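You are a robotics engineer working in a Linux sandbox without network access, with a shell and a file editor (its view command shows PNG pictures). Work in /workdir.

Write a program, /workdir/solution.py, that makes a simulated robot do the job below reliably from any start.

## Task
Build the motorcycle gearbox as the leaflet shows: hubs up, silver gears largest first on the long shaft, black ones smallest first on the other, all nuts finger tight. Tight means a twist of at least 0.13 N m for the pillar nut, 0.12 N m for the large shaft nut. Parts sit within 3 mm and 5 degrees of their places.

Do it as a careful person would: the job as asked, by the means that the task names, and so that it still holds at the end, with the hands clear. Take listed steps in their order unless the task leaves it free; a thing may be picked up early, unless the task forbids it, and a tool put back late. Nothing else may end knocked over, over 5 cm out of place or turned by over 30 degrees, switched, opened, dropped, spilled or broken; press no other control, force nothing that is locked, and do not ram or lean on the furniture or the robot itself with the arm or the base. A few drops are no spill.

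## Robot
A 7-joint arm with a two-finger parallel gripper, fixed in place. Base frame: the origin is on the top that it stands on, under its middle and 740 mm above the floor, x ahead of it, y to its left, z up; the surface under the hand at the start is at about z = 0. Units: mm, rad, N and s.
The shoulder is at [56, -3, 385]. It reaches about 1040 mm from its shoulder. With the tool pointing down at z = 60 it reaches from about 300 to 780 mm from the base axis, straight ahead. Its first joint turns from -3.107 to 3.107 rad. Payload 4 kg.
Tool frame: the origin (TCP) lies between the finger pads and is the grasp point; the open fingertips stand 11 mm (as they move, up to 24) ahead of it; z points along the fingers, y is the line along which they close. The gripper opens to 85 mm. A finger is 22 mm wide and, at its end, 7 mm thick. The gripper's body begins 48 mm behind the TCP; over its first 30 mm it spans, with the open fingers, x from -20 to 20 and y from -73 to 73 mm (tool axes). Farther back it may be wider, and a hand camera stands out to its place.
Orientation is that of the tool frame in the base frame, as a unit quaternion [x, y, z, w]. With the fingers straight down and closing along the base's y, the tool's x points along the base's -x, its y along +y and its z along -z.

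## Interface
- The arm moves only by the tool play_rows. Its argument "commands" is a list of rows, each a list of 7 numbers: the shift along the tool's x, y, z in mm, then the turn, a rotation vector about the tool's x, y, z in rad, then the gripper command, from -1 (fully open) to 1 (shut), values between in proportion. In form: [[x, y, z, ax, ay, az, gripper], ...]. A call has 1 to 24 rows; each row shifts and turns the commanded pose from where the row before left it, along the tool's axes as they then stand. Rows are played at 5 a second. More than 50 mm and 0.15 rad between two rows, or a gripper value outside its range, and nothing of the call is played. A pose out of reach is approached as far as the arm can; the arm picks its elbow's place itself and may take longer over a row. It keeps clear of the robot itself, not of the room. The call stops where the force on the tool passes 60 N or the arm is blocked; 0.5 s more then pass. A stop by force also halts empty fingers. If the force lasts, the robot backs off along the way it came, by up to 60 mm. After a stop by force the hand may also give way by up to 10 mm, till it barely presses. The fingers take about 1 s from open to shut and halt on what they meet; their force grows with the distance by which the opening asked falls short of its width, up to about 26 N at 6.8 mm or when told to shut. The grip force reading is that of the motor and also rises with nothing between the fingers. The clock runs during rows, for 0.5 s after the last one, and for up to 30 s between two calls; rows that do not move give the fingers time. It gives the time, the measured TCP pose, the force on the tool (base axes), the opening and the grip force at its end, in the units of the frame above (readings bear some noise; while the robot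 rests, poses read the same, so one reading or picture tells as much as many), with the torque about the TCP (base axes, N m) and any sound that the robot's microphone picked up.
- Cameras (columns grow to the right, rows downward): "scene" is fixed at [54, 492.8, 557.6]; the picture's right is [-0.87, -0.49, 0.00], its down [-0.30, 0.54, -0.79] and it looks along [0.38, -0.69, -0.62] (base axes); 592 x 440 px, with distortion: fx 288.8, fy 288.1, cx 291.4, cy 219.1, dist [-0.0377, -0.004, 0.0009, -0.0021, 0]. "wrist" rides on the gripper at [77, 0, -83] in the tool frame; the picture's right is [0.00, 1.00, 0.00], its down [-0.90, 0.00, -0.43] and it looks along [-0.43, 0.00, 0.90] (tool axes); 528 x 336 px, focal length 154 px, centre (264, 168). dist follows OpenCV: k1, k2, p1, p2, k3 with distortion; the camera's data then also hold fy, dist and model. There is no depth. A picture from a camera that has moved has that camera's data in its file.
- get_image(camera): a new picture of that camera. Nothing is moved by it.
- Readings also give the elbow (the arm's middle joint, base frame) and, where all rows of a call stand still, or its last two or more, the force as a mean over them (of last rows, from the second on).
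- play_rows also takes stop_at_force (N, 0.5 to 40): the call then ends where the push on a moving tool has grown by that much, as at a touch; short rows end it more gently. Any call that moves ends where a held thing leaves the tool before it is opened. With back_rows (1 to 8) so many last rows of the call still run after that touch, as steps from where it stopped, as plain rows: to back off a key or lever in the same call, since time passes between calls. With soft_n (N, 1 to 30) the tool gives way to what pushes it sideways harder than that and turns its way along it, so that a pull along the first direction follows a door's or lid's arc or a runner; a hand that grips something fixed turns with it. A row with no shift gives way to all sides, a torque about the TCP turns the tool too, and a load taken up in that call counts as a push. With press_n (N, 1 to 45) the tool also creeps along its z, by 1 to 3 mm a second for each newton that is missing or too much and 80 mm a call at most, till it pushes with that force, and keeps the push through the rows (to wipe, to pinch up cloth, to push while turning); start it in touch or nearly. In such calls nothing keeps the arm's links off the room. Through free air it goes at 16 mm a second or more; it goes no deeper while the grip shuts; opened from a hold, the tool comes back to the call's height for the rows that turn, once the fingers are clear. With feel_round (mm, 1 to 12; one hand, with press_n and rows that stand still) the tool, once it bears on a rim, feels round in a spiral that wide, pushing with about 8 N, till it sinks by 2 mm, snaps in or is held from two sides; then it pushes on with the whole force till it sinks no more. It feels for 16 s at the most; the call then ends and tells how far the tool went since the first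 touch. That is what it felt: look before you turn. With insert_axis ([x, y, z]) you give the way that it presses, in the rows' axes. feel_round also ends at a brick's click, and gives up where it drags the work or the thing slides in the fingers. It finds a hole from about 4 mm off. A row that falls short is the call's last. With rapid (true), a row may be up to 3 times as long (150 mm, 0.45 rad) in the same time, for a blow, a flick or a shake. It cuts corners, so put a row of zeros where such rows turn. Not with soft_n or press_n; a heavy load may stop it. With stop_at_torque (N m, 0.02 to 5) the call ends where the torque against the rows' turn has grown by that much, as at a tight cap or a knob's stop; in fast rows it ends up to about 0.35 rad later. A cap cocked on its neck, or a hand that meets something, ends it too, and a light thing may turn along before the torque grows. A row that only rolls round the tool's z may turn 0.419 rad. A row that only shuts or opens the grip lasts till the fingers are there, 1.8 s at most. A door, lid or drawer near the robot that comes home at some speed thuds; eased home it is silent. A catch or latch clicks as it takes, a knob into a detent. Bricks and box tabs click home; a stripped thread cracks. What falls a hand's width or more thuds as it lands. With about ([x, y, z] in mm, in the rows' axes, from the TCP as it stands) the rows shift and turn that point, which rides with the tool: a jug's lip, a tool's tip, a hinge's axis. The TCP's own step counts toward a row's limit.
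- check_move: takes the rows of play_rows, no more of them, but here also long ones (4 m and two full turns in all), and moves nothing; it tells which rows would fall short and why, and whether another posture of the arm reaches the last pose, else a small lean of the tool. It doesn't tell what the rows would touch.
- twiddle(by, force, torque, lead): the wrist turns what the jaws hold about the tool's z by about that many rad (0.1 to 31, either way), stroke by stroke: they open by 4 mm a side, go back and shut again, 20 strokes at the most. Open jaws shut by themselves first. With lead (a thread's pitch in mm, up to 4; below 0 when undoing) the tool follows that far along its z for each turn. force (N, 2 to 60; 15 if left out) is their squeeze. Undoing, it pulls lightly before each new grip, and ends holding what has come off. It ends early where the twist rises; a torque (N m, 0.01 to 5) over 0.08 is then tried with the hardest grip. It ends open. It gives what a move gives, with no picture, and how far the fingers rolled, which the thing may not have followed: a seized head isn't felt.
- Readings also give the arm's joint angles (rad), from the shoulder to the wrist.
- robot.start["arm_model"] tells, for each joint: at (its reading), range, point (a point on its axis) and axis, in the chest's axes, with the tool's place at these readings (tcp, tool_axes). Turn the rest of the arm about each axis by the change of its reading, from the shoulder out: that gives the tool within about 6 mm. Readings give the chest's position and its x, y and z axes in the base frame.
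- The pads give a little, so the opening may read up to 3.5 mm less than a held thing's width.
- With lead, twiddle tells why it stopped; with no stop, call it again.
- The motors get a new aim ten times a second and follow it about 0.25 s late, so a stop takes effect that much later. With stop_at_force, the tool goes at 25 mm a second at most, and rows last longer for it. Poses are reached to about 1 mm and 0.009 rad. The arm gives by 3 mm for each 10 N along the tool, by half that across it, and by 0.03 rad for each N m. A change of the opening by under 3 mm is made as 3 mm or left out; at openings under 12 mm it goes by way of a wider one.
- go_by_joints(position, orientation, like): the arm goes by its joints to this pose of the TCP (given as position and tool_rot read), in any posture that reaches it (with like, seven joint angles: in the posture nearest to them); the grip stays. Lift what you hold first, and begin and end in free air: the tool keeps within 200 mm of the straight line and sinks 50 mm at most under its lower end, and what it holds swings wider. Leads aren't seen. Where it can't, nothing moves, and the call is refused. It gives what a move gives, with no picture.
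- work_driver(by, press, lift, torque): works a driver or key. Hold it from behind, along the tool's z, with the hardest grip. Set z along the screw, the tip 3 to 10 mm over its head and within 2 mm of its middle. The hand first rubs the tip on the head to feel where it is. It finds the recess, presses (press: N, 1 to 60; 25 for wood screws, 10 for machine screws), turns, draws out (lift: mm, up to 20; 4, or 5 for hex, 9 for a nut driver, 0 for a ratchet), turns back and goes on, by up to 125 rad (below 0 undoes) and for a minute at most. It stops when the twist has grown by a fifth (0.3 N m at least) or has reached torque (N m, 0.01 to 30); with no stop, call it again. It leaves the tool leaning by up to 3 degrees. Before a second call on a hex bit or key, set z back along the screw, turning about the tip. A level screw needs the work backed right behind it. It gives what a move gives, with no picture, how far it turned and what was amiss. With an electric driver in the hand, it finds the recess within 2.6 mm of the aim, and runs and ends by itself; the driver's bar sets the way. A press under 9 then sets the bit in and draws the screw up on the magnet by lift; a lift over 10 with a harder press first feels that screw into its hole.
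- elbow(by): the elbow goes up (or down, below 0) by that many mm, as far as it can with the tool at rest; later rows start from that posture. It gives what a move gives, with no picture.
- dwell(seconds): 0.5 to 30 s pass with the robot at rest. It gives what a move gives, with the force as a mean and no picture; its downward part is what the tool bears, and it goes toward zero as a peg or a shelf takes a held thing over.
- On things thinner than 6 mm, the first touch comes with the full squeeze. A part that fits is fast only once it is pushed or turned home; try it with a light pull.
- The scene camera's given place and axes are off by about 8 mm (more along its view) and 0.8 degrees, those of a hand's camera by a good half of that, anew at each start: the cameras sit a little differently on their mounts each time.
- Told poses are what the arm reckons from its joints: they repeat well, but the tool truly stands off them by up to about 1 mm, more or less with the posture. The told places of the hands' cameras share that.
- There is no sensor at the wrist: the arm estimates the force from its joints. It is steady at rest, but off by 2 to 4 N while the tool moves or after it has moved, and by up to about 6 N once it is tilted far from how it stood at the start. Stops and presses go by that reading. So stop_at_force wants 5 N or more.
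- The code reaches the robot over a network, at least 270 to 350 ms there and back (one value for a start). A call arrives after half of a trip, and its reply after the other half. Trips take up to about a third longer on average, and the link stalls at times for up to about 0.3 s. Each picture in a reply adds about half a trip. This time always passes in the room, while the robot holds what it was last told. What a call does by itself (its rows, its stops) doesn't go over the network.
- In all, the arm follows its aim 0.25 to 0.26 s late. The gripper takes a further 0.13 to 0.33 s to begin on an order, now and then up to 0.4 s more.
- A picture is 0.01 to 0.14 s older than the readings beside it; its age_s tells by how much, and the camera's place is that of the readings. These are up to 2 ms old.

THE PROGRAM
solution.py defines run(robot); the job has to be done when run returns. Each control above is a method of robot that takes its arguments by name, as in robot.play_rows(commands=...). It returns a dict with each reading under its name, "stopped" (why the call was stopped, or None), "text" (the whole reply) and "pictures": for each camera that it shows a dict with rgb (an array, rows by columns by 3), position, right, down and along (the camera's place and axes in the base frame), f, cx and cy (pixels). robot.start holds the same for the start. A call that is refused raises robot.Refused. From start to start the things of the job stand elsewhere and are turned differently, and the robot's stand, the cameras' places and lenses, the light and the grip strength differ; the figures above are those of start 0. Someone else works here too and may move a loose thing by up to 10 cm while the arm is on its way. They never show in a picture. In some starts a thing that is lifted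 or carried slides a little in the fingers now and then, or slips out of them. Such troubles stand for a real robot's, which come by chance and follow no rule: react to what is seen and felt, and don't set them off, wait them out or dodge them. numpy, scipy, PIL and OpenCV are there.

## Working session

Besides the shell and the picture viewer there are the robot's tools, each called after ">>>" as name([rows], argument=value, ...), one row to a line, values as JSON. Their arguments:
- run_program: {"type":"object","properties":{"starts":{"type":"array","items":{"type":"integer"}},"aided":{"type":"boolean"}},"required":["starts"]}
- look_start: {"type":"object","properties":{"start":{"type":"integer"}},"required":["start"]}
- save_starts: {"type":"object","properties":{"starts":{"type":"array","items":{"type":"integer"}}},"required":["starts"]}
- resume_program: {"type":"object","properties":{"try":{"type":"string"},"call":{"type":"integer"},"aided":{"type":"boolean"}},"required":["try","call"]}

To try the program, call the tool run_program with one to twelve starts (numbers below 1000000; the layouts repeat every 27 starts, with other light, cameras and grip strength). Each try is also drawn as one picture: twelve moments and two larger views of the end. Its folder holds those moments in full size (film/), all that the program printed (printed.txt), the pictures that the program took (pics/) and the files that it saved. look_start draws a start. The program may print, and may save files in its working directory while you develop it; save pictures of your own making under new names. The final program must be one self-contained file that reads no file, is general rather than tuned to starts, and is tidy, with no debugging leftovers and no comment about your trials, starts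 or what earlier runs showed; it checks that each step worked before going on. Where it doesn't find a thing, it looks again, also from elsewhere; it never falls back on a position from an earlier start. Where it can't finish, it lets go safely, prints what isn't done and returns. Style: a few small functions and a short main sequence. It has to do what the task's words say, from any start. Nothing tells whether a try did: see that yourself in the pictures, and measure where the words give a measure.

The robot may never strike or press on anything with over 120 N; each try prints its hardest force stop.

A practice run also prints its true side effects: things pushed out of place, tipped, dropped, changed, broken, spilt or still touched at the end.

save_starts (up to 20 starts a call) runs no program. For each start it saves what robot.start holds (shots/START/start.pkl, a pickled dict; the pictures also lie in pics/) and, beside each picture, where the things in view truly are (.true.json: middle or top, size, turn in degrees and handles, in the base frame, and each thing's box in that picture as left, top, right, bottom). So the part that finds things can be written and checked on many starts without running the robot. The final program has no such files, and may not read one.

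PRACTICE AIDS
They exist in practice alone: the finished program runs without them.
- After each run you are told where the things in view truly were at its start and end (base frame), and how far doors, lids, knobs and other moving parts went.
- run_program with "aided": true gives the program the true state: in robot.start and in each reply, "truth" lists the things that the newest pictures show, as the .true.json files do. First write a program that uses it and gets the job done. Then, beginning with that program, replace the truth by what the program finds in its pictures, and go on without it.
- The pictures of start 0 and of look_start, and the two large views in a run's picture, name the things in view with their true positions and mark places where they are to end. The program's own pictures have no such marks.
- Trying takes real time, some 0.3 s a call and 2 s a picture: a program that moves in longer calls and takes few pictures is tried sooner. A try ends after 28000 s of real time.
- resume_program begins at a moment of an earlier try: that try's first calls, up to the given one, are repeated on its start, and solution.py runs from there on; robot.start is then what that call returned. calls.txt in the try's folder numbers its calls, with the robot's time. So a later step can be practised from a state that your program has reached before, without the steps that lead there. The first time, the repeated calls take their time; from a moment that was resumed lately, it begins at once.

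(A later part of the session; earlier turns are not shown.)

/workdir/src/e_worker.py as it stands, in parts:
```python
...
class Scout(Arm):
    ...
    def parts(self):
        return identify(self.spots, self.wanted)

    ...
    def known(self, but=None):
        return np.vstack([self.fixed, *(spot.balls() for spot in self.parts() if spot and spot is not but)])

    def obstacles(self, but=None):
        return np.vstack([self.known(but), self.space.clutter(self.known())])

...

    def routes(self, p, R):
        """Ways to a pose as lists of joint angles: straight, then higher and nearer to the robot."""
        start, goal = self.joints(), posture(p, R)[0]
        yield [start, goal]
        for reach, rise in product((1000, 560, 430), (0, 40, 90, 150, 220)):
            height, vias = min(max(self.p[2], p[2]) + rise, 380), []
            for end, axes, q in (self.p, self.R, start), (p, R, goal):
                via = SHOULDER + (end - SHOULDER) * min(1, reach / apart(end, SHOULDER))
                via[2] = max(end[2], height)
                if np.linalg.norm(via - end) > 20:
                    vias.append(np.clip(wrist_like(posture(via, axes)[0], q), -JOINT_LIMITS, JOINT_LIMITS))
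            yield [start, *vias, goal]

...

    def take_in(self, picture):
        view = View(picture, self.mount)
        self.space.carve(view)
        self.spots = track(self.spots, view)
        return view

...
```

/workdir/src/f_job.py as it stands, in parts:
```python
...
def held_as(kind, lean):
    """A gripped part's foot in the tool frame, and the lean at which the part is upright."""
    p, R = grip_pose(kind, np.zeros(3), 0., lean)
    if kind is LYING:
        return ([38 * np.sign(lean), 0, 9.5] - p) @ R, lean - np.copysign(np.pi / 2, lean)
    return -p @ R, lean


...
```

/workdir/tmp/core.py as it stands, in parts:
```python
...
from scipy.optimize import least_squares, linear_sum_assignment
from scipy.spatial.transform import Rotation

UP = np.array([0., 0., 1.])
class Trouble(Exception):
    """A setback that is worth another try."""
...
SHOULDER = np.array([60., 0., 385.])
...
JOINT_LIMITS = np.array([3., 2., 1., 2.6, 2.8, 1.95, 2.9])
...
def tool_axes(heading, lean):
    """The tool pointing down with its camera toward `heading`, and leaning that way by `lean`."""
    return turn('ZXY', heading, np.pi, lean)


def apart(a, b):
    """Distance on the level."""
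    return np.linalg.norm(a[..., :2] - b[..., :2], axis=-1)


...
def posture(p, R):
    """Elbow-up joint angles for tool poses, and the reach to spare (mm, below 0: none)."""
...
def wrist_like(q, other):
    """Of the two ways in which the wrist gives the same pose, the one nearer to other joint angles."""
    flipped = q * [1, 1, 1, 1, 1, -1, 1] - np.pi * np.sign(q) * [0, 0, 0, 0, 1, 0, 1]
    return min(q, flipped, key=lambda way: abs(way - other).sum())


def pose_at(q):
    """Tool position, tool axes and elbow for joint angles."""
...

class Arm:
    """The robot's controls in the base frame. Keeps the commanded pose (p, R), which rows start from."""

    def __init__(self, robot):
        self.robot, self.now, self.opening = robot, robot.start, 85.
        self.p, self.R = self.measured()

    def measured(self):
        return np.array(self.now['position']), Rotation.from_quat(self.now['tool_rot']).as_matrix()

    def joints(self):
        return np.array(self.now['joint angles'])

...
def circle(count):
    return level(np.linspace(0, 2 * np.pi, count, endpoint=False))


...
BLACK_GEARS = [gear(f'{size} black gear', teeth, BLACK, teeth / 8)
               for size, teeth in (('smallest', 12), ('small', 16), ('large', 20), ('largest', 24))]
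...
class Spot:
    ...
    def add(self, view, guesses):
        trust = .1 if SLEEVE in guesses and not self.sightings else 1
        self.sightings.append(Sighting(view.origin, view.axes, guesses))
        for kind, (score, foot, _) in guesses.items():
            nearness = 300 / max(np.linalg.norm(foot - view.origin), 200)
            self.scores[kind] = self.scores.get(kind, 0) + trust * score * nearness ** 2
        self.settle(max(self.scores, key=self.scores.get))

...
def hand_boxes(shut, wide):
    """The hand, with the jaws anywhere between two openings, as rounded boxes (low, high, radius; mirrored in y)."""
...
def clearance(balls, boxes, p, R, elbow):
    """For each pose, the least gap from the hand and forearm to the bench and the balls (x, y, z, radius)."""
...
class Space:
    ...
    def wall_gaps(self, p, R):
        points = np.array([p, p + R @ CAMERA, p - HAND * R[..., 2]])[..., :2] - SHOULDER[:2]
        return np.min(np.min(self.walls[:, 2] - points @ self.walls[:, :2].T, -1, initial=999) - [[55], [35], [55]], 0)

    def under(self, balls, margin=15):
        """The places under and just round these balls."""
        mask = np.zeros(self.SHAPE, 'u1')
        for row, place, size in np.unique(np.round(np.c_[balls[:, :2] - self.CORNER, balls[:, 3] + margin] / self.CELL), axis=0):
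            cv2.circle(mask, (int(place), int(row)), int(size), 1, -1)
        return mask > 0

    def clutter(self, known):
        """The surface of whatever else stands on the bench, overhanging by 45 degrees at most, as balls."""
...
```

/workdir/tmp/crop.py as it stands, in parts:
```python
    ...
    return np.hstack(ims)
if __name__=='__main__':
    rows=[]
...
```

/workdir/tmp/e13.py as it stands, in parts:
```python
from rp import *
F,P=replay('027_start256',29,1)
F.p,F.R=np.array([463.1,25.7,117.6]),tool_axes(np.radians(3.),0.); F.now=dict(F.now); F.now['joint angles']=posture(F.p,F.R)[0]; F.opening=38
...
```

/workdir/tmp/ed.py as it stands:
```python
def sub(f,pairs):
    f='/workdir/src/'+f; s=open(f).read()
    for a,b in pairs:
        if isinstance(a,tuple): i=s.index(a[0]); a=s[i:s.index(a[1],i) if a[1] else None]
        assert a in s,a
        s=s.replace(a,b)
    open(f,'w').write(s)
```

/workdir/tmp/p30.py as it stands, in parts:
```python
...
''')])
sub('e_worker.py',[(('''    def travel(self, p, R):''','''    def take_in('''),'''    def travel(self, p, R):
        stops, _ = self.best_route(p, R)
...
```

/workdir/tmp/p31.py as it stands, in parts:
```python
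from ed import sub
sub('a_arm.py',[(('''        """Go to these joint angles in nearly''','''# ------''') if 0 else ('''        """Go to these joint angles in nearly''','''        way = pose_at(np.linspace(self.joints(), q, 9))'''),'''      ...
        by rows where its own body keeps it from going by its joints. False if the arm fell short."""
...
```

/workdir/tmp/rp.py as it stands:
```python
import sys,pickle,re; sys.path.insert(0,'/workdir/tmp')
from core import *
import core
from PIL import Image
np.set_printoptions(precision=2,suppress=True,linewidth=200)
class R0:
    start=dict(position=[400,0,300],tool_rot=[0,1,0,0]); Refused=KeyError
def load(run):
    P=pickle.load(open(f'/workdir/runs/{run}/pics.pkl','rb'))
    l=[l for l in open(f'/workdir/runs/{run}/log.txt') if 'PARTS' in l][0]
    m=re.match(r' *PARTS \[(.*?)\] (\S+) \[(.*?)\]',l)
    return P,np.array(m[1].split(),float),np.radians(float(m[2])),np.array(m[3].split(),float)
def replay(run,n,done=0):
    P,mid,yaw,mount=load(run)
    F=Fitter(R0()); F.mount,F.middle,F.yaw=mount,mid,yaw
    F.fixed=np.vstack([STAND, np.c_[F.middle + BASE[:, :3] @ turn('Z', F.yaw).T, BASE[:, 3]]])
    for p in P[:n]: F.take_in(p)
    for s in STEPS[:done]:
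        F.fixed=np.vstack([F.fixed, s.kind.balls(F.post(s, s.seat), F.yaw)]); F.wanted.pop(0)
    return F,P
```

```bash
cd /workdir; grep -h -B2 -A3 "refused" runs/031_start31[26]/log.txt | cut -c1-330 | head -60; awk '/fit largest black/{f=1} f' runs/031_start313/log.txt | grep -vE "look_at|withdraw" | cut -c1-260 | head -40
```

```text
  look_at [3.3 1.5 0. ] 400 [call 218 t=560 pic 48]
   travel [-37.  -64.1 407. ] h58l0 [call 218 t=560 pic 48]
    refused go_by_joints it found no way there; nothing moved
    . 220 24r  p=[173.6 -28.7 389.2] F=[ 1.4  0.1 -0.2] Mz=-0.04 w=28.8 q3=0.1 
    . 221 24r  p=[  76.4 -115.3  397. ] F=[1.7 0.8 0.6] Mz=-0.02 w=28.8 q3=0.4 
    . 222 23r  p=[  14.  -106.7  401.4] F=[1.9 1.5 0.4] Mz=-0.2 w=28.8 q3=0.5 out of reach, approached as far as the arm can: row 12 (row 12: the arm would meet the robot's body; short by 5.0 mm and 0.105 rad)
--
  look_at [8.6 1.  0. ] 400 [call 230 t=605 pic 52]
   travel [-31.2 -64.8 407. ] h59l-0 [call 230 t=605 pic 52]
    refused go_by_joints it found no way there; nothing moved
    . 231 24r  p=[171.7 -33.1 373.4] F=[ 2.1 -0.1  1. ] Mz=0.03 w=28.8 q3=0.0 
    . 232 24r  p=[  72.8 -113.7  390.9] F=[ 3.2 -0.8  0.1] Mz=-0.01 w=28.8 q3=0.4 
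    . 233 23r  p=[  47.4 -113.7  394.1] F=[2.8 2.5 2.5] Mz=-0.1 w=28.8 q3=0.4 out of reach, approached as far as the arm can: row 6 (row 6: the arm would meet the robot's body; short by 6.0 mm and 0.122 rad)
--
  look_at [228. 200.   0.] 420 0.00 [call 10 t=22 pic 4]
   travel [178.5 141.  337. ] h50l0 [call 10 t=22 pic 4]
    refused go_by_joints it found no way there; nothing moved
    . 11 22r  p=[240.8  65.8 337.4] F=[-1.8 -0.8  1.9] Mz=0.02 w=30.4 q3=-0.9 out of reach, approached as far as the arm can: row 18 (row 18: the arm would meet the robot's body; short by 10.0 mm and 0.052 rad)
    TROUBLE a move was cut short
 withdraw  [call 11 t=30 pic 4]
--
  look_at [308.  80.   0.] 420 0.00 [call 15 t=33 pic 5]
   travel [234.7  56.4 337. ] h18l-0 [call 15 t=33 pic 5]
    refused go_by_joints it found no way there; nothing moved
    . 16 1r  p=[234.2  56.1 336.9] F=[-1.2 -1.1  0.8] Mz=0.16 w=30.4 q3=-0.9 
  look_at [ 204. -256.    0.] 420 0.00 [call 17 t=36 pic 6]
   travel [ 166.2 -188.9  337. ] h-61l0 [call 17 t=36 pic 6]
    refused go_by_joints it found no way there; nothing moved
    . 18 12r  p=[ 166.  -189.5  336.4] F=[1.1 0.1 0.9] Mz=-0.1 w=30.4 q3=-1.1 
  look_at [ -84. -248.    0.] 420 0.00 [call 19 t=40 pic 7]
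   travel [ -45.3 -181.4  337. ] h-120l0 [call 19 t=40 pic 7]
--
  put_on pillar sleeve@-70 [39.1  0.  44.2] (gap 6.0 h375 l-60 z20.0) [call 201 t=509 pic 43]
   travel [385.6  17.7 220.9] h15l-60 [call 201 t=509 pic 43]
    refused go_by_joints it found no way there; nothing moved
    . 203 23r  p=[385.8  17.7 221.3] F=[-1.4 -0.8 -1.9] Mz=-0.27 w=18.4 q3=0.4 
    . 204 4r {'stop_at_force': 7} p=[385.7  18.5  74.7] F=[-0.3  2.8  2.6] Mz=0.02 w=18.4 q3=0.4 
   lower -> 17.00
 fit largest black gear@-21 [call 178 t=456 pic 36]
    travel [908.3 -40.   95.3] h-3l30 [call 178 t=456 pic 36]
  find -> <largest black gear [988.3 -44.1   0. ] y43 s76 n8>
  plan -> (gap 19.4 h358 l45 z0.3) (gap 4.6 h360 l45 z77.0)
  take <largest black gear [988.3 -44.1   0. ] y43 s76 n8> largest black gear (gap 19.4 h358 l45 z0.3) [call 181 t=462 pic 37]
   . 182 1r  p=[908.4 -39.7  95.2] F=[-0.2 -0.4 -0.1] Mz=-0.13 w=38.7 q3=-0.0 
   travel [912.7 -42.   99.2] h-2l45 [call 182 t=467 pic 37]
   . 185 2r  p=[948.9 -42.3  64.1] F=[-1.3 -0.3  0.2] Mz=-0.23 w=38.7 q3=0.0 
   . 186 1r {'stop_at_force': 7} p=[976.8 -43.5  35.6] F=[-1.6 -0.5 -0.9] Mz=-0.22 w=38.7 q3=0.1 
   . 187 1r  p=[976.9 -43.6  36. ] F=[-1.6 -1.  -0.8] Mz=-0.22 w=25.5 q3=0.1 
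   . 188 2r  p=[955.7 -43.  123.6] F=[0.9 0.3 1.3] Mz=-0.25 w=25.5 q3=0.1 
   TROUBLE the largest black gear did not come up
  . 189 3r  p=[952.8 -42.3 221.2] F=[-0.7 -0.9 -3.4] Mz=-0.06 w=25.3 q3=0.1 
  set_down [976.7 -43.4  35.5] h-2l45 [call 189 t=479 pic 38]
   travel [976.7 -43.4 115.5] h-2l45 [call 189 t=479 pic 38]
   . 191 2r {'stop_at_force': 7} p=[977.8 -43.4  36.2] F=[-0.3 -1.5  1. ] Mz=-0.01 w=25.3 q3=-0.0 
   . 192 1r  p=[977.6 -43.5  35.9] F=[-1.  -1.5 -0.7] Mz=-0.03 w=35.6 q3=-0.0 
  . 193 4r  p=[975.8 -43.6 194.9] F=[ 0.5 -0.1 -1.2] Mz=-0.22 w=35.6 q3=0.0 
 fit largest black gear@-21 [call 193 t=488 pic 38]
    travel [847.6 -42.2 198.6] h-3l30 [call 193 t=488 pic 38]
    travel [909.6 -40.2  95.3] h-3l30 [call 195 t=491 pic 39]
  find -> <largest black gear [989.7 -44.3   0. ] y20 s51 n2>
  plan -> (gap 15.8 h350 l45 z0.3) (gap 4.6 h360 l45 z77.0)
  take <largest black gear [989.7 -44.3   0. ] y20 s51 n2> largest black gear (gap 15.8 h350 l45 z0.3) [call 197 t=494 pic 40]
   . 198 1r  p=[909.9 -39.6  95.8] F=[0.2 0.2 0.5] Mz=-0.14 w=38.7 q3=0.0 
   travel [915.1 -31.4  99.2] h-10l45 [call 198 t=498 pic 40]
   . 201 2r  p=[950.5 -36.9  63.5] F=[-1.   0.5 -0.6] Mz=-0.31 w=38.7 q3=-0.2 
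   . 202 1r {'stop_at_force': 7} p=[978.4 -42.   34.8] F=[-0.2 -0.3  0. ] Mz=-0.25 w=38.7 q3=-0.3 
   . 203 1r  p=[978.5 -42.3  35.6] F=[-0.2 -0.1  0.4] Mz=-0.3 w=25.5 q3=-0.3 
   . 204 2r  p=[959.7 -38.  129. ] F=[-0.2  0.2  3.7] Mz=-0.29 w=25.5 q3=-0.2 
   TROUBLE the largest black gear did not come up
  . 205 3r  p=[955.3 -37.8 215.3] F=[ 0.2  0.7 -3.8] Mz=-0.23 w=25.5 q3=-0.4 
  set_down [978.3 -42.2  35.5] h-10l45 [call 205 t=512 pic 41]
   travel [978.3 -42.2 115.5] h-10l45 [call 205 t=512 pic 41]
   . 207 2r {'stop_at_force': 7} p=[979.1 -42.4  35.8] F=[-0.4  0.3  0.7] Mz=-0.36 w=25.5 q3=0.0 
   . 208 1r  p=[978.4 -41.4  33.8] F=[-1.4  1.4  1.4] Mz=-0.28 w=36.1 q3=0.0 
  . 209 4r  p=[978.4 -41.9 195.2] F=[ 0.3 -0.7 -1.3] Mz=-0.16 w=36.1 q3=-0.0 
 fit largest black gear@-21 [call 209 t=522 pic 41]
    travel [847.5 -35.2 198.6] h-3l30 [call 209 t=522 pic 41]
    travel [910.3 -40.9  95.3] h-3l30 [call 211 t=524 pic 42]
```

```bash
cd /workdir/tmp; cat > e15.py <<'E'
from rp import *
def show(F,p,R):
    print('start',F.joints(),'goal',posture(p,R))
    balls,boxes=F.obstacles(),hand_boxes(0,F.opening)+F.load
    for stops in F.routes(p,R):
        path = pose_at(np.vstack([np.linspace(a, b, 16) for a, b in zip(stops, stops[1:])]))
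        g1,g2=clearance(balls, boxes, *path), F.space.wall_gaps(*path[:2])
        gaps = np.minimum(g1,g2)
        lack = np.maximum(min(25, gaps[0] - 4, gaps[-1] - 4) - gaps, 0)
        print(len(stops),round(np.sum(lack**2)),g1.min().round(),g2.min().round(),gaps[[0,-1]].round(),gaps.argmin(),path[0][gaps.argmin()].round(), path[0][:,2].max().round(), [s[[0,4,5,6]].round(1).tolist() for s in stops[1:-1]])
        if not lack.any(): break
def at(F,p,h,l,opening,load=None):
    F.p,F.R=np.array(p),tool_axes(np.radians(float(h)),np.radians(float(l))); F.now=dict(F.now); F.now['joint angles']=posture(F.p,F.R)[0]; F.opening=opening
    F.load=[]
    if load:
        hold,_=held_as(load,np.radians(l)); pts=(load.balls(F.p+F.R@hold,0.)[:,:3]-F.p)@F.R; F.load=[(pts.min(0),pts.max(0),0)]
def drop(F,xy):
    s=min(F.parts(),key=lambda s:apart(s.foot,np.array(xy)) if s else 999); F.space.solid[:,F.space.under(s.balls())]=False; F.spots.remove(s)
if __name__=='__main__':
    F,P=replay('031_start323',23,1)
    at(F,[141.2,254.7,348],72,0,30); show(F,np.array([201.2,261.9,99.2]),tool_axes(np.radians(119.),np.radians(45.)))
    drop(F,[164,328])
    at(F,[180.3,295.9,112.],119,45,0,BLACK_GEARS[0]); show(F,np.array([480.6,38.4,200.5]),tool_axes(np.radians(90.),np.radians(45.)))
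E
OMP_NUM_THREADS=1 python e15.py; grep -n -B12 "look_at \[3.3 1.5" ../runs/031_start312/log.txt | cut -c1-200; grep PARTS ../runs/031_start312/log.txt | cut -c1-1200
```

```text
start [ 1.26 -0.02  0.    2.09  0.    1.08 -0.01] goal (array([ 0.28,  0.98,  0.  ,  2.46,  1.49, -0.76,  0.43]), np.float64(17.72059513722064))
2 11548 -22.0 139.0 [79. 32.] 9 [362. 248. 134.] 348.0 []
3 8853 -13.0 88.0 [79. 32.] 23 [232. 298. 252.] 421.0 [[0.3, 2.3, -1.1, -0.8]]
4 8760 -13.0 73.0 [79. 32.] 40 [242. 306. 252.] 484.0 [[1.3, 0.0, 1.2, -0.0], [0.3, 2.3, -1.2, -0.9]]
4 8760 -13.0 73.0 [79. 32.] 40 [242. 306. 252.] 484.0 [[1.3, 0.0, 1.2, -0.0], [0.3, 2.3, -1.2, -0.9]]
4 8760 -13.0 73.0 [79. 32.] 40 [242. 306. 252.] 484.0 [[1.3, 0.0, 1.2, -0.0], [0.3, 2.3, -1.2, -0.9]]
4 8760 -13.0 73.0 [79. 32.] 40 [242. 306. 252.] 484.0 [[1.3, 0.0, 1.2, -0.0], [0.3, 2.3, -1.2, -0.9]]
3 8853 -13.0 88.0 [79. 32.] 23 [232. 298. 252.] 421.0 [[0.3, 2.3, -1.1, -0.8]]
4 8760 -13.0 73.0 [79. 32.] 40 [242. 306. 252.] 484.0 [[1.3, 0.0, 1.2, -0.0], [0.3, 2.3, -1.2, -0.9]]
4 8760 -13.0 73.0 [79. 32.] 40 [242. 306. 252.] 484.0 [[1.3, 0.0, 1.2, -0.0], [0.3, 2.3, -1.2, -0.9]]
4 8760 -13.0 73.0 [79. 32.] 40 [242. 306. 252.] 484.0 [[1.3, 0.0, 1.2, -0.0], [0.3, 2.3, -1.2, -0.9]]
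4 8760 -13.0 73.0 [79. 32.] 40 [242. 306. 252.] 484.0 [[1.3, 0.0, 1.2, -0.0], [0.3, 2.3, -1.2, -0.9]]
3 8853 -13.0 88.0 [79. 32.] 23 [232. 298. 252.] 421.0 [[0.3, 2.3, -1.1, -0.8]]
4 8760 -13.0 73.0 [79. 32.] 40 [242. 306. 252.] 484.0 [[1.3, 0.0, 1.2, -0.0], [0.3, 2.3, -1.2, -0.9]]
4 8760 -13.0 73.0 [79. 32.] 40 [242. 306. 252.] 484.0 [[1.3, 0.0, 1.2, -0.0], [0.3, 2.3, -1.2, -0.9]]
4 8760 -13.0 73.0 [79. 32.] 40 [242. 306. 252.] 484.0 [[1.3, 0.0, 1.2, -0.0], [0.3, 2.3, -1.2, -0.9]]
4 8760 -13.0 73.0 [79. 32.] 40 [242. 306. 252.] 484.0 [[1.3, 0.0, 1.2, -0.0], [0.3, 2.3, -1.2, -0.9]]
start [ 0.43  0.94  0.    2.49  1.35 -0.81  0.41] goal (array([-0.41,  0.77, -0.  ,  1.82, -0.82,  1.1 ,  2.57]), np.float64(33.038034387186514))
2 2256 -20.0 161.0 [ 9. 26.] 6 [420.  42.  32.] 200.0 []
3 368 -10.0 157.0 [ 9. 26.] 22 [477.  47. 113.] 200.0 [[0.4, 1.7, -0.8, -0.1]]
4 861 -11.0 151.0 [ 9. 26.] 17 [269. 294. 223.] 241.0 [[0.4, 1.9, -0.8, -0.3], [-0.4, -0.8, 1.2, 2.5]]
4 2244 -13.0 141.0 [ 9. 26.] 11 [187. 312. 254.] 290.0 [[0.4, 2.0, -0.9, -0.6], [-0.4, -0.8, 1.3, 2.4]]
4 3034 -19.0 125.0 [ 9. 26.] 6 [202. 332. 226.] 387.0 [[0.4, 2.2, -1.1, -0.9], [-0.4, -0.7, 1.4, 2.3]]
4 3224 -19.0 116.0 [ 9. 26.] 7 [207. 341. 261.] 444.0 [[0.4, 2.2, -1.1, -1.0], [-0.4, -0.7, 1.4, 2.2]]
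3 368 -10.0 157.0 [ 9. 26.] 22 [477.  47. 113.] 200.0 [[0.4, 1.7, -0.8, -0.1]]
4 861 -11.0 151.0 [ 9. 26.] 17 [269. 294. 223.] 241.0 [[0.4, 1.9, -0.8, -0.3], [-0.4, -0.8, 1.2, 2.5]]
4 2244 -13.0 141.0 [ 9. 26.] 11 [187. 312. 254.] 290.0 [[0.4, 2.0, -0.9, -0.6], [-0.4, -0.8, 1.3, 2.4]]
4 3034 -19.0 125.0 [ 9. 26.] 6 [202. 332. 226.] 387.0 [[0.4, 2.2, -1.1, -0.9], [-0.4, -0.7, 1.4, 2.3]]
4 3224 -19.0 116.0 [ 9. 26.] 7 [207. 341. 261.] 444.0 [[0.4, 2.2, -1.1, -1.0], [-0.4, -0.7, 1.4, 2.2]]
3 368 -10.0 157.0 [ 9. 26.] 22 [477.  47. 113.] 200.0 [[0.4, 1.7, -0.8, -0.1]]
4 861 -11.0 151.0 [ 9. 26.] 17 [269. 294. 223.] 241.0 [[0.4, 1.9, -0.8, -0.3], [-0.4, -0.8, 1.2, 2.5]]
4 2244 -13.0 141.0 [ 9. 26.] 11 [187. 312. 254.] 290.0 [[0.4, 2.0, -0.9, -0.6], [-0.4, -0.8, 1.3, 2.4]]
4 3034 -19.0 125.0 [ 9. 26.] 6 [202. 332. 226.] 387.0 [[0.4, 2.2, -1.1, -0.9], [-0.4, -0.7, 1.4, 2.3]]
4 3224 -19.0 116.0 [ 9. 26.] 7 [207. 341. 261.] 444.0 [[0.4, 2.2, -1.1, -1.0], [-0.4, -0.7, 1.4, 2.2]]
253-  . 210 3r  p=[ 233.6 -120.5  195. ] F=[ 2.6 -0.1  0.5] Mz=-0.19 w=28.8 q3=0.0 
254- fit pillar sleeve@-70 [call 210 t=512 pic 44]
255-   look_at [103.3   1.5   0. ] 228.17 0 [call 210 t=512 pic 44]
256-    travel [166.5   3.7 391.5] h2l-30 [call 210 t=512 pic 44]
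257-  find -> <pillar sleeve [103.3   1.5   0. ] y-88 s20 n5>
258-  plan -> (gap -68.3 h92 l38 z0.3) (gap 6.0 h375 l-52 z20.0)
259-  look_at [203.3   1.5   0. ] 400 [call 212 t=516 pic 45]
260-   travel [230.6 -44.6 299.9] h121l15 [call 212 t=516 pic 45]
261-  look_at [153.3  88.1   0. ] 400 [call 214 t=527 pic 46]
262-   travel [140.8 140.3 299.9] h-77l15 [call 214 t=527 pic 46]
263-  look_at [53.3 88.1  0. ] 400 [call 216 t=544 pic 47]
264-   travel [130.  94. 357.] h-176l0 [call 216 t=544 pic 47]
265:  look_at [3.3 1.5 0. ] 400 [call 218 t=560 pic 48]
 PARTS [284.  -71.3   0. ] 225.1421491505498 [ 2.4  2.1 -0.7 -5.5 -7.5  3.3] <largest silver gear [ 113.7 -477.6    0. ] y52 s45 n11> <smallest black gear [736.7   7.    0. ] y-10 s38 n8> <large silver gear [ -19.6 -245.8    0. ] y35 s44 n9> <small black gear [301.9 147.1   0. ] y-76 s54 n11> <small silver gear [ 128.7 -179.8    0. ] y2 s82 n12> <large black gear [717.9 260.    0. ] y-15 s21 n4> <smallest silver gear [ 261.5 -254.1    0. ] y67 s74 n15> <largest black gear [576.7 178.3   0. ] y-19 s56 n8> <pillar sleeve [103.3   1.5   0. ] y-88 s16 n3> <pillar sleeve [609.4 231.9   0. ] y0 s26 n4> <bearing bridge [ 386.7 -144.8    0. ] y42 s101 n15> <shaft bearing [ 108.9 -344.1    0. ] y46 s65 n12> <shaft bearing [  68.9 -284.2    0. ] y-17 s47 n12> <pillar nut [392.1 192.2   0. ] y77 s49 n10> <pillar nut [ 269.2 -179.7    0. ] y-38 s17 n6> <front sprocket [ 187.4 -388.7    0. ] y36 s75 n13> <large shaft nut [  25.7 -396.4    0. ] y25 s51 n13>
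```

```bash
cd /workdir/tmp; cat > e16.py <<'E'
from e15 import *
F,P=replay('031_start323',23,1)
drop(F,[164,328])
at(F,[180.3,295.9,112.],119,45,0,BLACK_GEARS[0])
cl=F.space.clutter(F.known()); print(len(cl))
im=np.zeros((*F.space.SHAPE,3),'u1'); im[F.space.inland>0]=(0,60,0)
for b in cl[np.argsort(cl[:,2])]:
    i,j=((b[:2]-F.space.CORNER)/8).astype(int); im[i,j]=(int(b[2]*.9),80,255-int(b[2]*.9))
for b in F.known():
    i,j=((b[:2]-F.space.CORNER)/8).astype(int); im[i,j]=(255,255,255)
Image.fromarray(im[::-1,::-1]).resize((251*4,226*4),0).save('m.png')
E
OMP_NUM_THREADS=1 python e16.py
```

```text
23310
```

View /workdir/tmp/m.png

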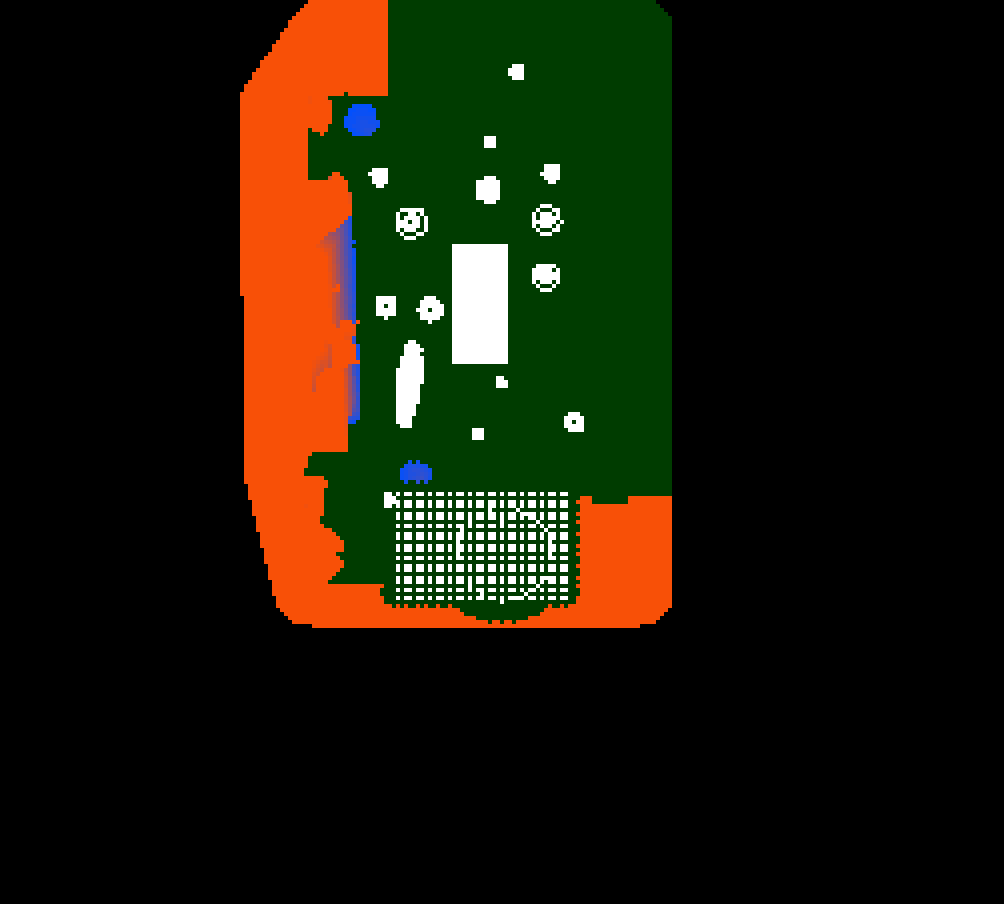

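View /workdir/runs/031_start323/film/00_0s.png

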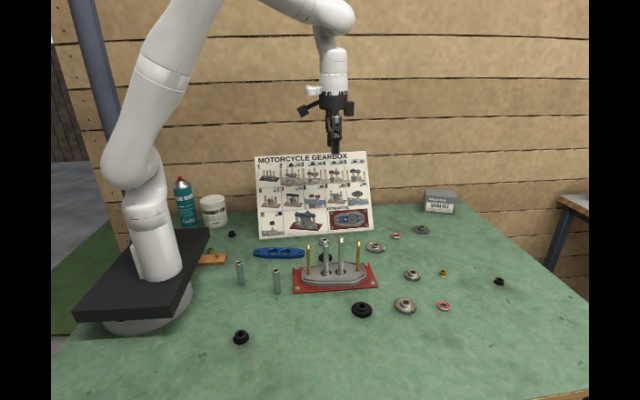

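```bash
cd /workdir/tmp; cp -r ../src src_031; python - <<'E'
from ed import sub
sub('a_arm.py',[("from scipy.spatial.transform","from scipy.sparse.csgraph import dijkstra\nfrom scipy.spatial.distance import cdist\nfrom scipy.spatial.transform"),
("""class Arm:
""","""def vias(p, R, q):
    \"\"\"Joint angles to pass through near one end of a route: above it, in easier reach, and with the tool upright.\"\"\"
    away, upright, found = apart(p, SHOULDER), tool_axes(np.arctan2(R[0, 1], -R[1, 1]), 0.), []
    for rise, reach in product((40, 90, 150, 220, 300), (away, np.clip(away, 330, 560), 430)):
        via = np.r_[(SHOULDER + (p - SHOULDER) * reach / away)[:2], min(p[2] + rise, 400)]
        found += [wrist_like(posture(via, R)[0], q), posture(via, upright)[0]]
    return np.unique(np.clip(found, -JOINT_LIMITS, JOINT_LIMITS).round(2), axis=0)


class Arm:
""")])
sub('e_worker.py',[(("    def routes(self, p, R):","    def take_in(self"),'''    def route(self, p, R):
        """The shortest chain of joint angles to a pose that keeps clear of things, and the more so away from its ends."""
        def room(q):
            path = pose_at(q)
            return path[0], np.min([clearance(balls, boxes, *path), self.space.wall_gaps(*path[:2]), path[0][:, 2] - 105], 0)

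        balls, boxes = self.obstacles(), hand_boxes(0, self.opening) + self.load
        start, goal = self.joints(), posture(p, R)[0]
        stops = np.vstack([start, goal, vias(self.p, self.R, start), vias(p, R, goal)])
        ends, end_gaps = room(stops[:2])
        costs, checked = 1 + cdist(stops, stops), set()
        while True:
            onward, chain = dijkstra(costs, indices=1, return_predecessors=True)[1], [0]
            while chain[-1] != 1:
                chain.append(onward[chain[-1]])
            legs = set(zip(chain, chain[1:])) - checked
            if not legs:
                return stops[chain[1:]]
            a, b = min(legs, key=min)
            places, gaps = room(np.linspace(stops[a], stops[b], int(6 * costs[a, b])))
            wanted = np.min(end_gaps - 4 + cdist(places, ends) / 8, axis=1, initial=25)
            costs[a, b] += np.sum(np.maximum(wanted - gaps, 0) ** 2) / 30
            checked.add((a, b))
            costs[b, a] = costs[a, b]
            checked.add((b, a))

    def travel(self, p, R):
        if not all(map(self.swing, self.route(p, R))):
            raise Trouble('a move was cut short')

''')])
E
cat ed.py; sed -n '/def route/,/def take_in/p' ../src/e_worker.py | tail -12; cat ../src/[a-f]_*.py > core.py
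cat > e17.py <<'E'
from e15 import *
import time
def judge(F,p,R):
    t=time.process_time(); st=F.route(p,R); t=time.process_time()-t
    stops=[F.joints(),*st]
    balls,boxes=F.obstacles(),hand_boxes(0,F.opening)+F.load
    path = pose_at(np.vstack([np.linspace(a, b, 40) for a, b in zip(stops, stops[1:])]))
    g=np.minimum(clearance(balls, boxes, *path), F.space.wall_gaps(*path[:2]))
    return t,st,g,path
if __name__=='__main__':
    def rep(F,p,R):
        t,st,g,path=judge(F,p,R); print(f'{t:.1f}s',g[[0,-1]].round(),g.min().round(),path[0][:,2].min().round()); print(np.c_[st,pose_at(st)[0]])
    F,P=replay('031_start323',23,1)
    at(F,[141.2,254.7,348],72,0,30); rep(F,np.array([201.2,261.9,99.2]),tool_axes(np.radians(119.),np.radians(45.)))
    drop(F,[164,328])
    at(F,[180.3,295.9,112.],119,45,0,BLACK_GEARS[0]); rep(F,np.array([480.6,38.4,200.5]),tool_axes(np.radians(90.),np.radians(45.)))
    F,P=replay('027_start256',29,1)
    at(F,[463.1,25.7,117.6],3,0,38); rep(F,np.array([476.6,83.7,72.2]),tool_axes(np.radians(-40.),np.radians(58.)))
E
OMP_NUM_THREADS=1 python e17.py
```

```text
def sub(f,pairs):
    f='/workdir/src/'+f; s=open(f).read()
    for a,b in pairs:
        if isinstance(a,tuple): i=s.index(a[0]); a=s[i:s.index(a[1],i) if a[1] else None]
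        assert a in s,a
        s=s.replace(a,b)
    open(f,'w').write(s)
            places, gaps = room(np.linspace(stops[a], stops[b], int(6 * costs[a, b])))
            wanted = np.min(end_gaps - 4 + cdist(places, ends) / 8, axis=1, initial=25)
            costs[a, b] += np.sum(np.maximum(wanted - gaps, 0) ** 2) / 30
            checked.add((a, b))
            costs[b, a] = costs[a, b]
            checked.add((b, a))

    def travel(self, p, R):
        if not all(map(self.swing, self.route(p, R))):
            raise Trouble('a move was cut short')

    def take_in(self, picture):
4.3s [79. 32.] 11.0 99.0
[[  0.28   0.19   0.     2.35   2.23  -1.05  -0.68 202.18 261.77 318.93]
 [  0.28   0.41   0.     2.44   2.04  -0.88  -0.36 204.43 262.99 249.84]
 [  0.28   0.98   0.     2.46   1.49  -0.76   0.43 201.2  261.9   99.2 ]]
10.3s [ 9. 26.] -10.0 112.0
[[  0.43   0.79   0.     2.51   1.49  -0.79   0.22 179.93 296.16 152.73]
 [  0.09   0.32   0.     1.65   0.     1.17   1.48 480.83  37.98 352.64]
 [ -0.41   0.77  -0.     1.82  -0.82   1.1    2.57 480.6   38.4  200.5 ]]
0.2s [42. 46.] -17.0 72.0
[[  0.86   0.92   0.     2.23  -1.56  -1.01  -0.01 476.33  81.76 160.86]
 [  0.86   1.18   0.     2.14  -1.45  -1.02  -0.21 476.6   83.7   72.2 ]]
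```

```bash
cd /workdir/tmp; python - <<'E'
from ed import sub
sub('e_worker.py',[(("    def route(self, p, R):","    def travel(self"),'''    def route(self, p, R):
        """The shortest chain of joint angles to a pose that keeps clear of things, and the more so away from its ends."""
        def room(q):
            path = pose_at(q)
            return path[0], np.c_[clearance(balls, boxes, *path), self.space.wall_gaps(*path[:2]), path[0][:, 2] - 95]

        balls, boxes = self.obstacles(), hand_boxes(0, self.opening) + self.load
        start, goal = self.joints(), posture(p, R)[0]
        stops = np.vstack([start, goal, vias(self.p, self.R, start), vias(p, R, goal)])
        ends, end_gaps = room(stops[:2])
        costs, checked = 1 + cdist(stops, stops), set()
        while True:
            onward, chain = dijkstra(costs, indices=1, return_predecessors=True)[1], [0]
            while chain[-1] != 1:
                chain.append(onward[chain[-1]])
            legs = set(zip(chain, chain[1:])) - checked
            if not legs:
                return stops[chain[1:]]
            a, b = min(legs, key=min)
            places, gaps = room(np.linspace(stops[a], stops[b], int(6 * costs[a, b])))
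            wanted = np.min(end_gaps - 4 + cdist(places, ends)[..., None] / 8, axis=1, initial=25)
            costs[a, b] = costs[b, a] = costs[a, b] + np.sum(np.maximum(wanted - gaps, 0) ** 2) / 30
            checked |= {(a, b), (b, a)}

''')])
E
cat ../src/[a-f]_*.py > core.py; OMP_NUM_THREADS=1 python e17.py
```

```text
8.2s [79. 32.] 11.0 99.0
[[  0.28   0.19   0.     2.35   2.23  -1.05  -0.68 202.18 261.77 318.93]
 [  0.28   0.41   0.     2.44   2.04  -0.88  -0.36 204.43 262.99 249.84]
 [  0.28   0.64   0.     2.48   1.82  -0.79  -0.03 201.54 262.47 189.16]
 [  0.28   0.98   0.     2.46   1.49  -0.76   0.43 201.2  261.9   99.2 ]]
10.3s [ 9. 26.] -10.0 112.0
[[  0.43   0.79   0.     2.51   1.49  -0.79   0.22 179.93 296.16 152.73]
 [  0.09   0.32   0.     1.65   0.     1.17   1.48 480.83  37.98 352.64]
 [ -0.41   0.77  -0.     1.82  -0.82   1.1    2.57 480.6   38.4  200.5 ]]
7.0s [42. 46.] 23.0 72.0
[[  0.06   0.39   0.     1.86   0.     0.89  -0.01 464.37  24.29 267.1 ]
 [  0.86   0.33   0.     2.14  -1.93  -1.14   0.75 478.16  82.07 374.23]
 [  0.86   1.18   0.     2.14  -1.45  -1.02  -0.21 476.6   83.7   72.2 ]]
```

```bash
cd /workdir/tmp; cat > e18.py <<'E'
from e17 import *
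F,P=replay('031_start323',23,1)
drop(F,[164,328])
at(F,[180.3,295.9,112.],119,45,0,BLACK_GEARS[0]); t,st,g,path=judge(F,np.array([480.6,38.4,200.5]),tool_axes(np.radians(90.),np.radians(45.)))
balls=F.obstacles(); boxes=hand_boxes(0,0)+F.load
for i in range(0,70,3):
    one=[x[i:i+1] for x in path]
    print(i,path[0][i].round(),g[i].round(), clearance(F.known(),boxes,*one).round(), [clearance(balls,[b],*one).round()[0] for b in boxes])
p,R=F.p,F.R
print(F.gaps(balls,boxes,[p+z*UP for z in range(0,260,20)],R).round())
E
OMP_NUM_THREADS=1 python e18.py
```

```text
0 [180. 296. 112.] 9.0 [53.] [np.float64(71.0), np.float64(53.0), np.float64(45.0), np.float64(40.0), np.float64(80.0), np.float64(9.0), np.float64(22.0), np.float64(67.0)]
3 [180. 296. 115.] 7.0 [55.] [np.float64(70.0), np.float64(54.0), np.float64(44.0), np.float64(39.0), np.float64(81.0), np.float64(7.0), np.float64(22.0), np.float64(66.0)]
6 [181. 296. 119.] 6.0 [57.] [np.float64(70.0), np.float64(52.0), np.float64(43.0), np.float64(38.0), np.float64(81.0), np.float64(6.0), np.float64(22.0), np.float64(65.0)]
9 [181. 297. 122.] 5.0 [59.] [np.float64(69.0), np.float64(51.0), np.float64(42.0), np.float64(37.0), np.float64(81.0), np.float64(5.0), np.float64(23.0), np.float64(65.0)]
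12 [181. 297. 125.] 4.0 [60.] [np.float64(69.0), np.float64(49.0), np.float64(40.0), np.float64(36.0), np.float64(80.0), np.float64(4.0), np.float64(24.0), np.float64(64.0)]
15 [181. 297. 128.] 4.0 [61.] [np.float64(69.0), np.float64(47.0), np.float64(39.0), np.float64(35.0), np.float64(78.0), np.float64(4.0), np.float64(25.0), np.float64(64.0)]
18 [181. 297. 131.] 4.0 [63.] [np.float64(69.0), np.float64(46.0), np.float64(37.0), np.float64(34.0), np.float64(77.0), np.float64(4.0), np.float64(26.0), np.float64(63.0)]
21 [181. 297. 135.] 4.0 [64.] [np.float64(69.0), np.float64(44.0), np.float64(36.0), np.float64(33.0), np.float64(76.0), np.float64(4.0), np.float64(27.0), np.float64(63.0)]
24 [181. 297. 138.] 4.0 [66.] [np.float64(69.0), np.float64(43.0), np.float64(34.0), np.float64(33.0), np.float64(75.0), np.float64(4.0), np.float64(29.0), np.float64(63.0)]
27 [180. 297. 141.] 4.0 [67.] [np.float64(70.0), np.float64(42.0), np.float64(33.0), np.float64(32.0), np.float64(74.0), np.float64(4.0), np.float64(30.0), np.float64(63.0)]
30 [180. 297. 144.] 4.0 [69.] [np.float64(70.0), np.float64(40.0), np.float64(32.0), np.float64(32.0), np.float64(74.0), np.float64(4.0), np.float64(32.0), np.float64(63.0)]
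33 [180. 297. 147.] 4.0 [70.] [np.float64(71.0), np.float64(39.0), np.float64(31.0), np.float64(32.0), np.float64(73.0), np.float64(4.0), np.float64(34.0), np.float64(64.0)]
36 [180. 296. 150.] 4.0 [72.] [np.float64(71.0), np.float64(38.0), np.float64(30.0), np.float64(31.0), np.float64(73.0), np.float64(4.0), np.float64(36.0), np.float64(64.0)]
39 [180. 296. 153.] 4.0 [74.] [np.float64(72.0), np.float64(37.0), np.float64(28.0), np.float64(31.0), np.float64(73.0), np.float64(4.0), np.float64(38.0), np.float64(64.0)]
42 [232. 287. 134.] -10.0 [82.] [np.float64(44.0), np.float64(22.0), np.float64(13.0), np.float64(36.0), np.float64(70.0), np.float64(-10.0), np.float64(37.0), np.float64(28.0)]
45 [308. 266. 119.] -2.0 [66.] [np.float64(4.0), np.float64(16.0), np.float64(29.0), np.float64(48.0), np.float64(88.0), np.float64(-2.0), np.float64(39.0), np.float64(-2.0)]
48 [379. 236. 117.] 13.0 [57.] [np.float64(42.0), np.float64(48.0), np.float64(61.0), np.float64(60.0), np.float64(99.0), np.float64(13.0), np.float64(21.0), np.float64(34.0)]
51 [439. 199. 125.] 28.0 [69.] [np.float64(83.0), np.float64(89.0), np.float64(96.0), np.float64(81.0), np.float64(83.0), np.float64(28.0), np.float64(43.0), np.float64(69.0)]
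54 [487. 159. 141.] 51.0 [75.] [np.float64(92.0), np.float64(79.0), np.float64(81.0), np.float64(98.0), np.float64(86.0), np.float64(51.0), np.float64(58.0), np.float64(75.0)]
57 [521. 118. 162.] 33.0 [33.] [np.float64(50.0), np.float64(51.0), np.float64(76.0), np.float64(98.0), np.float64(92.0), np.float64(99.0), np.float64(99.0), np.float64(33.0)]
60 [541.  80. 185.] 22.0 [22.] [np.float64(33.0), np.float64(49.0), np.float64(83.0), np.float64(99.0), np.float64(99.0), np.float64(99.0), np.float64(99.0), np.float64(22.0)]
63 [548.  49. 209.] 35.0 [35.] [np.float64(48.0), np.float64(69.0), np.float64(99.0), np.float64(99.0), np.float64(99.0), np.float64(99.0), np.float64(99.0), np.float64(35.0)]
66 [546.  26. 234.] 60.0 [60.] [np.float64(72.0), np.float64(94.0), np.float64(99.0), np.float64(99.0), np.float64(99.0), np.float64(99.0), np.float64(99.0), np.float64(60.0)]
69 [536.  13. 258.] 84.0 [84.] [np.float64(96.0), np.float64(99.0), np.float64(99.0), np.float64(99.0), np.float64(99.0), np.float64(99.0), np.float64(99.0), np.float64(84.0)]
[  9.   5.   4.   3. -73. -61.   1.  -3.   8.  13.  13.  16.  29.]
```

```bash
cd /workdir/tmp; python - <<'E'
from ed import sub
sub('a_arm.py',[(("def vias(p, R, q):","class Arm:"),"")])
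sub('e_worker.py',[(("    def route(self, p, R):","    def travel(self"),'''    def vias(self, balls, boxes, p, R, q):
        """Joint angles that lead up from one end of a route by the roomiest steps, with the tool as it is and upright."""
        upright, steps = tool_axes(np.arctan2(R[0, 1], -R[1, 1]), 0.), np.vstack([0 * UP, 35 * circle(8)]) + 50 * UP
        while p[2] < 400:
            awkward = np.linalg.norm(steps, axis=1) / 4 + abs(apart(p + steps, SHOULDER) - 480) / 15
            p = p + steps[np.argmax(np.minimum(self.gaps(balls, boxes, p + steps, R), 35) - awkward)]
            yield from np.clip([wrist_like(posture(p, R)[0], q), posture(p, upright)[0]], -JOINT_LIMITS, JOINT_LIMITS)

    def route(self, p, R):
        """The shortest chain of joint angles to a pose that keeps clear of things, and the more so away from its ends."""
        def room(q):
            path = pose_at(q)
            return path[0], np.c_[clearance(balls, boxes, *path), self.space.wall_gaps(*path[:2]), path[0][:, 2] - 95]

        balls, boxes = self.obstacles(), hand_boxes(0, self.opening) + self.load
        start, goal = self.joints(), posture(p, R)[0]
        stops = np.array([start, goal, *self.vias(balls, boxes, self.p, self.R, start), *self.vias(balls, boxes, p, R, goal)])
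        ends, end_gaps = room(stops[:2])
        costs, checked = 1 + cdist(stops, stops), set()
        while True:
            onward, chain = dijkstra(costs, indices=1, return_predecessors=True)[1], [0]
            while chain[-1] != 1:
                chain.append(onward[chain[-1]])
            legs = set(zip(chain, chain[1:])) - checked
            if not legs:
                return stops[chain[1:]]
            a, b = min(legs, key=min)
            places, gaps = room(np.linspace(stops[a], stops[b], int(16 * costs[a, b]) - 12))
            wanted = np.min(end_gaps - 4 + cdist(places, ends)[..., None] / 8, axis=1, initial=25)
            lacks = np.maximum([wanted - gaps, np.minimum(wanted, 0) - gaps], 0)
            costs[a, b] = costs[b, a] = costs[a, b] + np.sum(lacks[0] ** 2 / 80 + 3 * lacks[1])
            checked |= {(a, b), (b, a)}

''')])
E
cat ../src/[a-f]_*.py > core.py; OMP_NUM_THREADS=1 python e17.py
```

```text
4.8s [79. 32.] 19.0 99.0
[[  0.19   0.23   0.     2.15   2.34  -1.2   -0.78 260.95 251.65 349.2 ]
 [  0.22   0.44   0.     2.38   2.12  -0.92  -0.39 225.95 251.65 249.2 ]
 [  0.28   0.8    0.     2.48   1.66  -0.76   0.2  201.2  261.9  149.2 ]
 [  0.28   0.98   0.     2.46   1.49  -0.76   0.43 201.2  261.9   99.2 ]]
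7.1s [ 9. 26.] 1.0 112.0
[[  0.43   0.75   0.     2.51   1.53  -0.78   0.17 180.3  295.9  162.  ]
 [  0.26   0.39   0.     2.39   2.11  -0.93  -0.45 215.3  260.9  262.  ]
 [  0.15   0.27   0.     2.27   2.31  -1.11  -0.63 240.05 236.15 312.  ]
 [  0.15   0.15   0.     2.19   2.36  -1.24  -0.79 240.05 236.15 362.  ]
 [ -0.41   0.77  -0.     1.82  -0.82   1.1    2.57 480.6   38.4  200.5 ]]
8.7s [42. 46.] 24.0 72.0
[[  0.06   0.39   0.     1.86   0.     0.89  -0.01 463.1   25.7  267.6 ]
 [  0.61   0.34   0.     2.13  -1.76  -0.99   0.81 536.35  23.95 372.2 ]
 [  0.86   1.18   0.     2.14  -1.45  -1.02  -0.21 476.6   83.7   72.2 ]]
```

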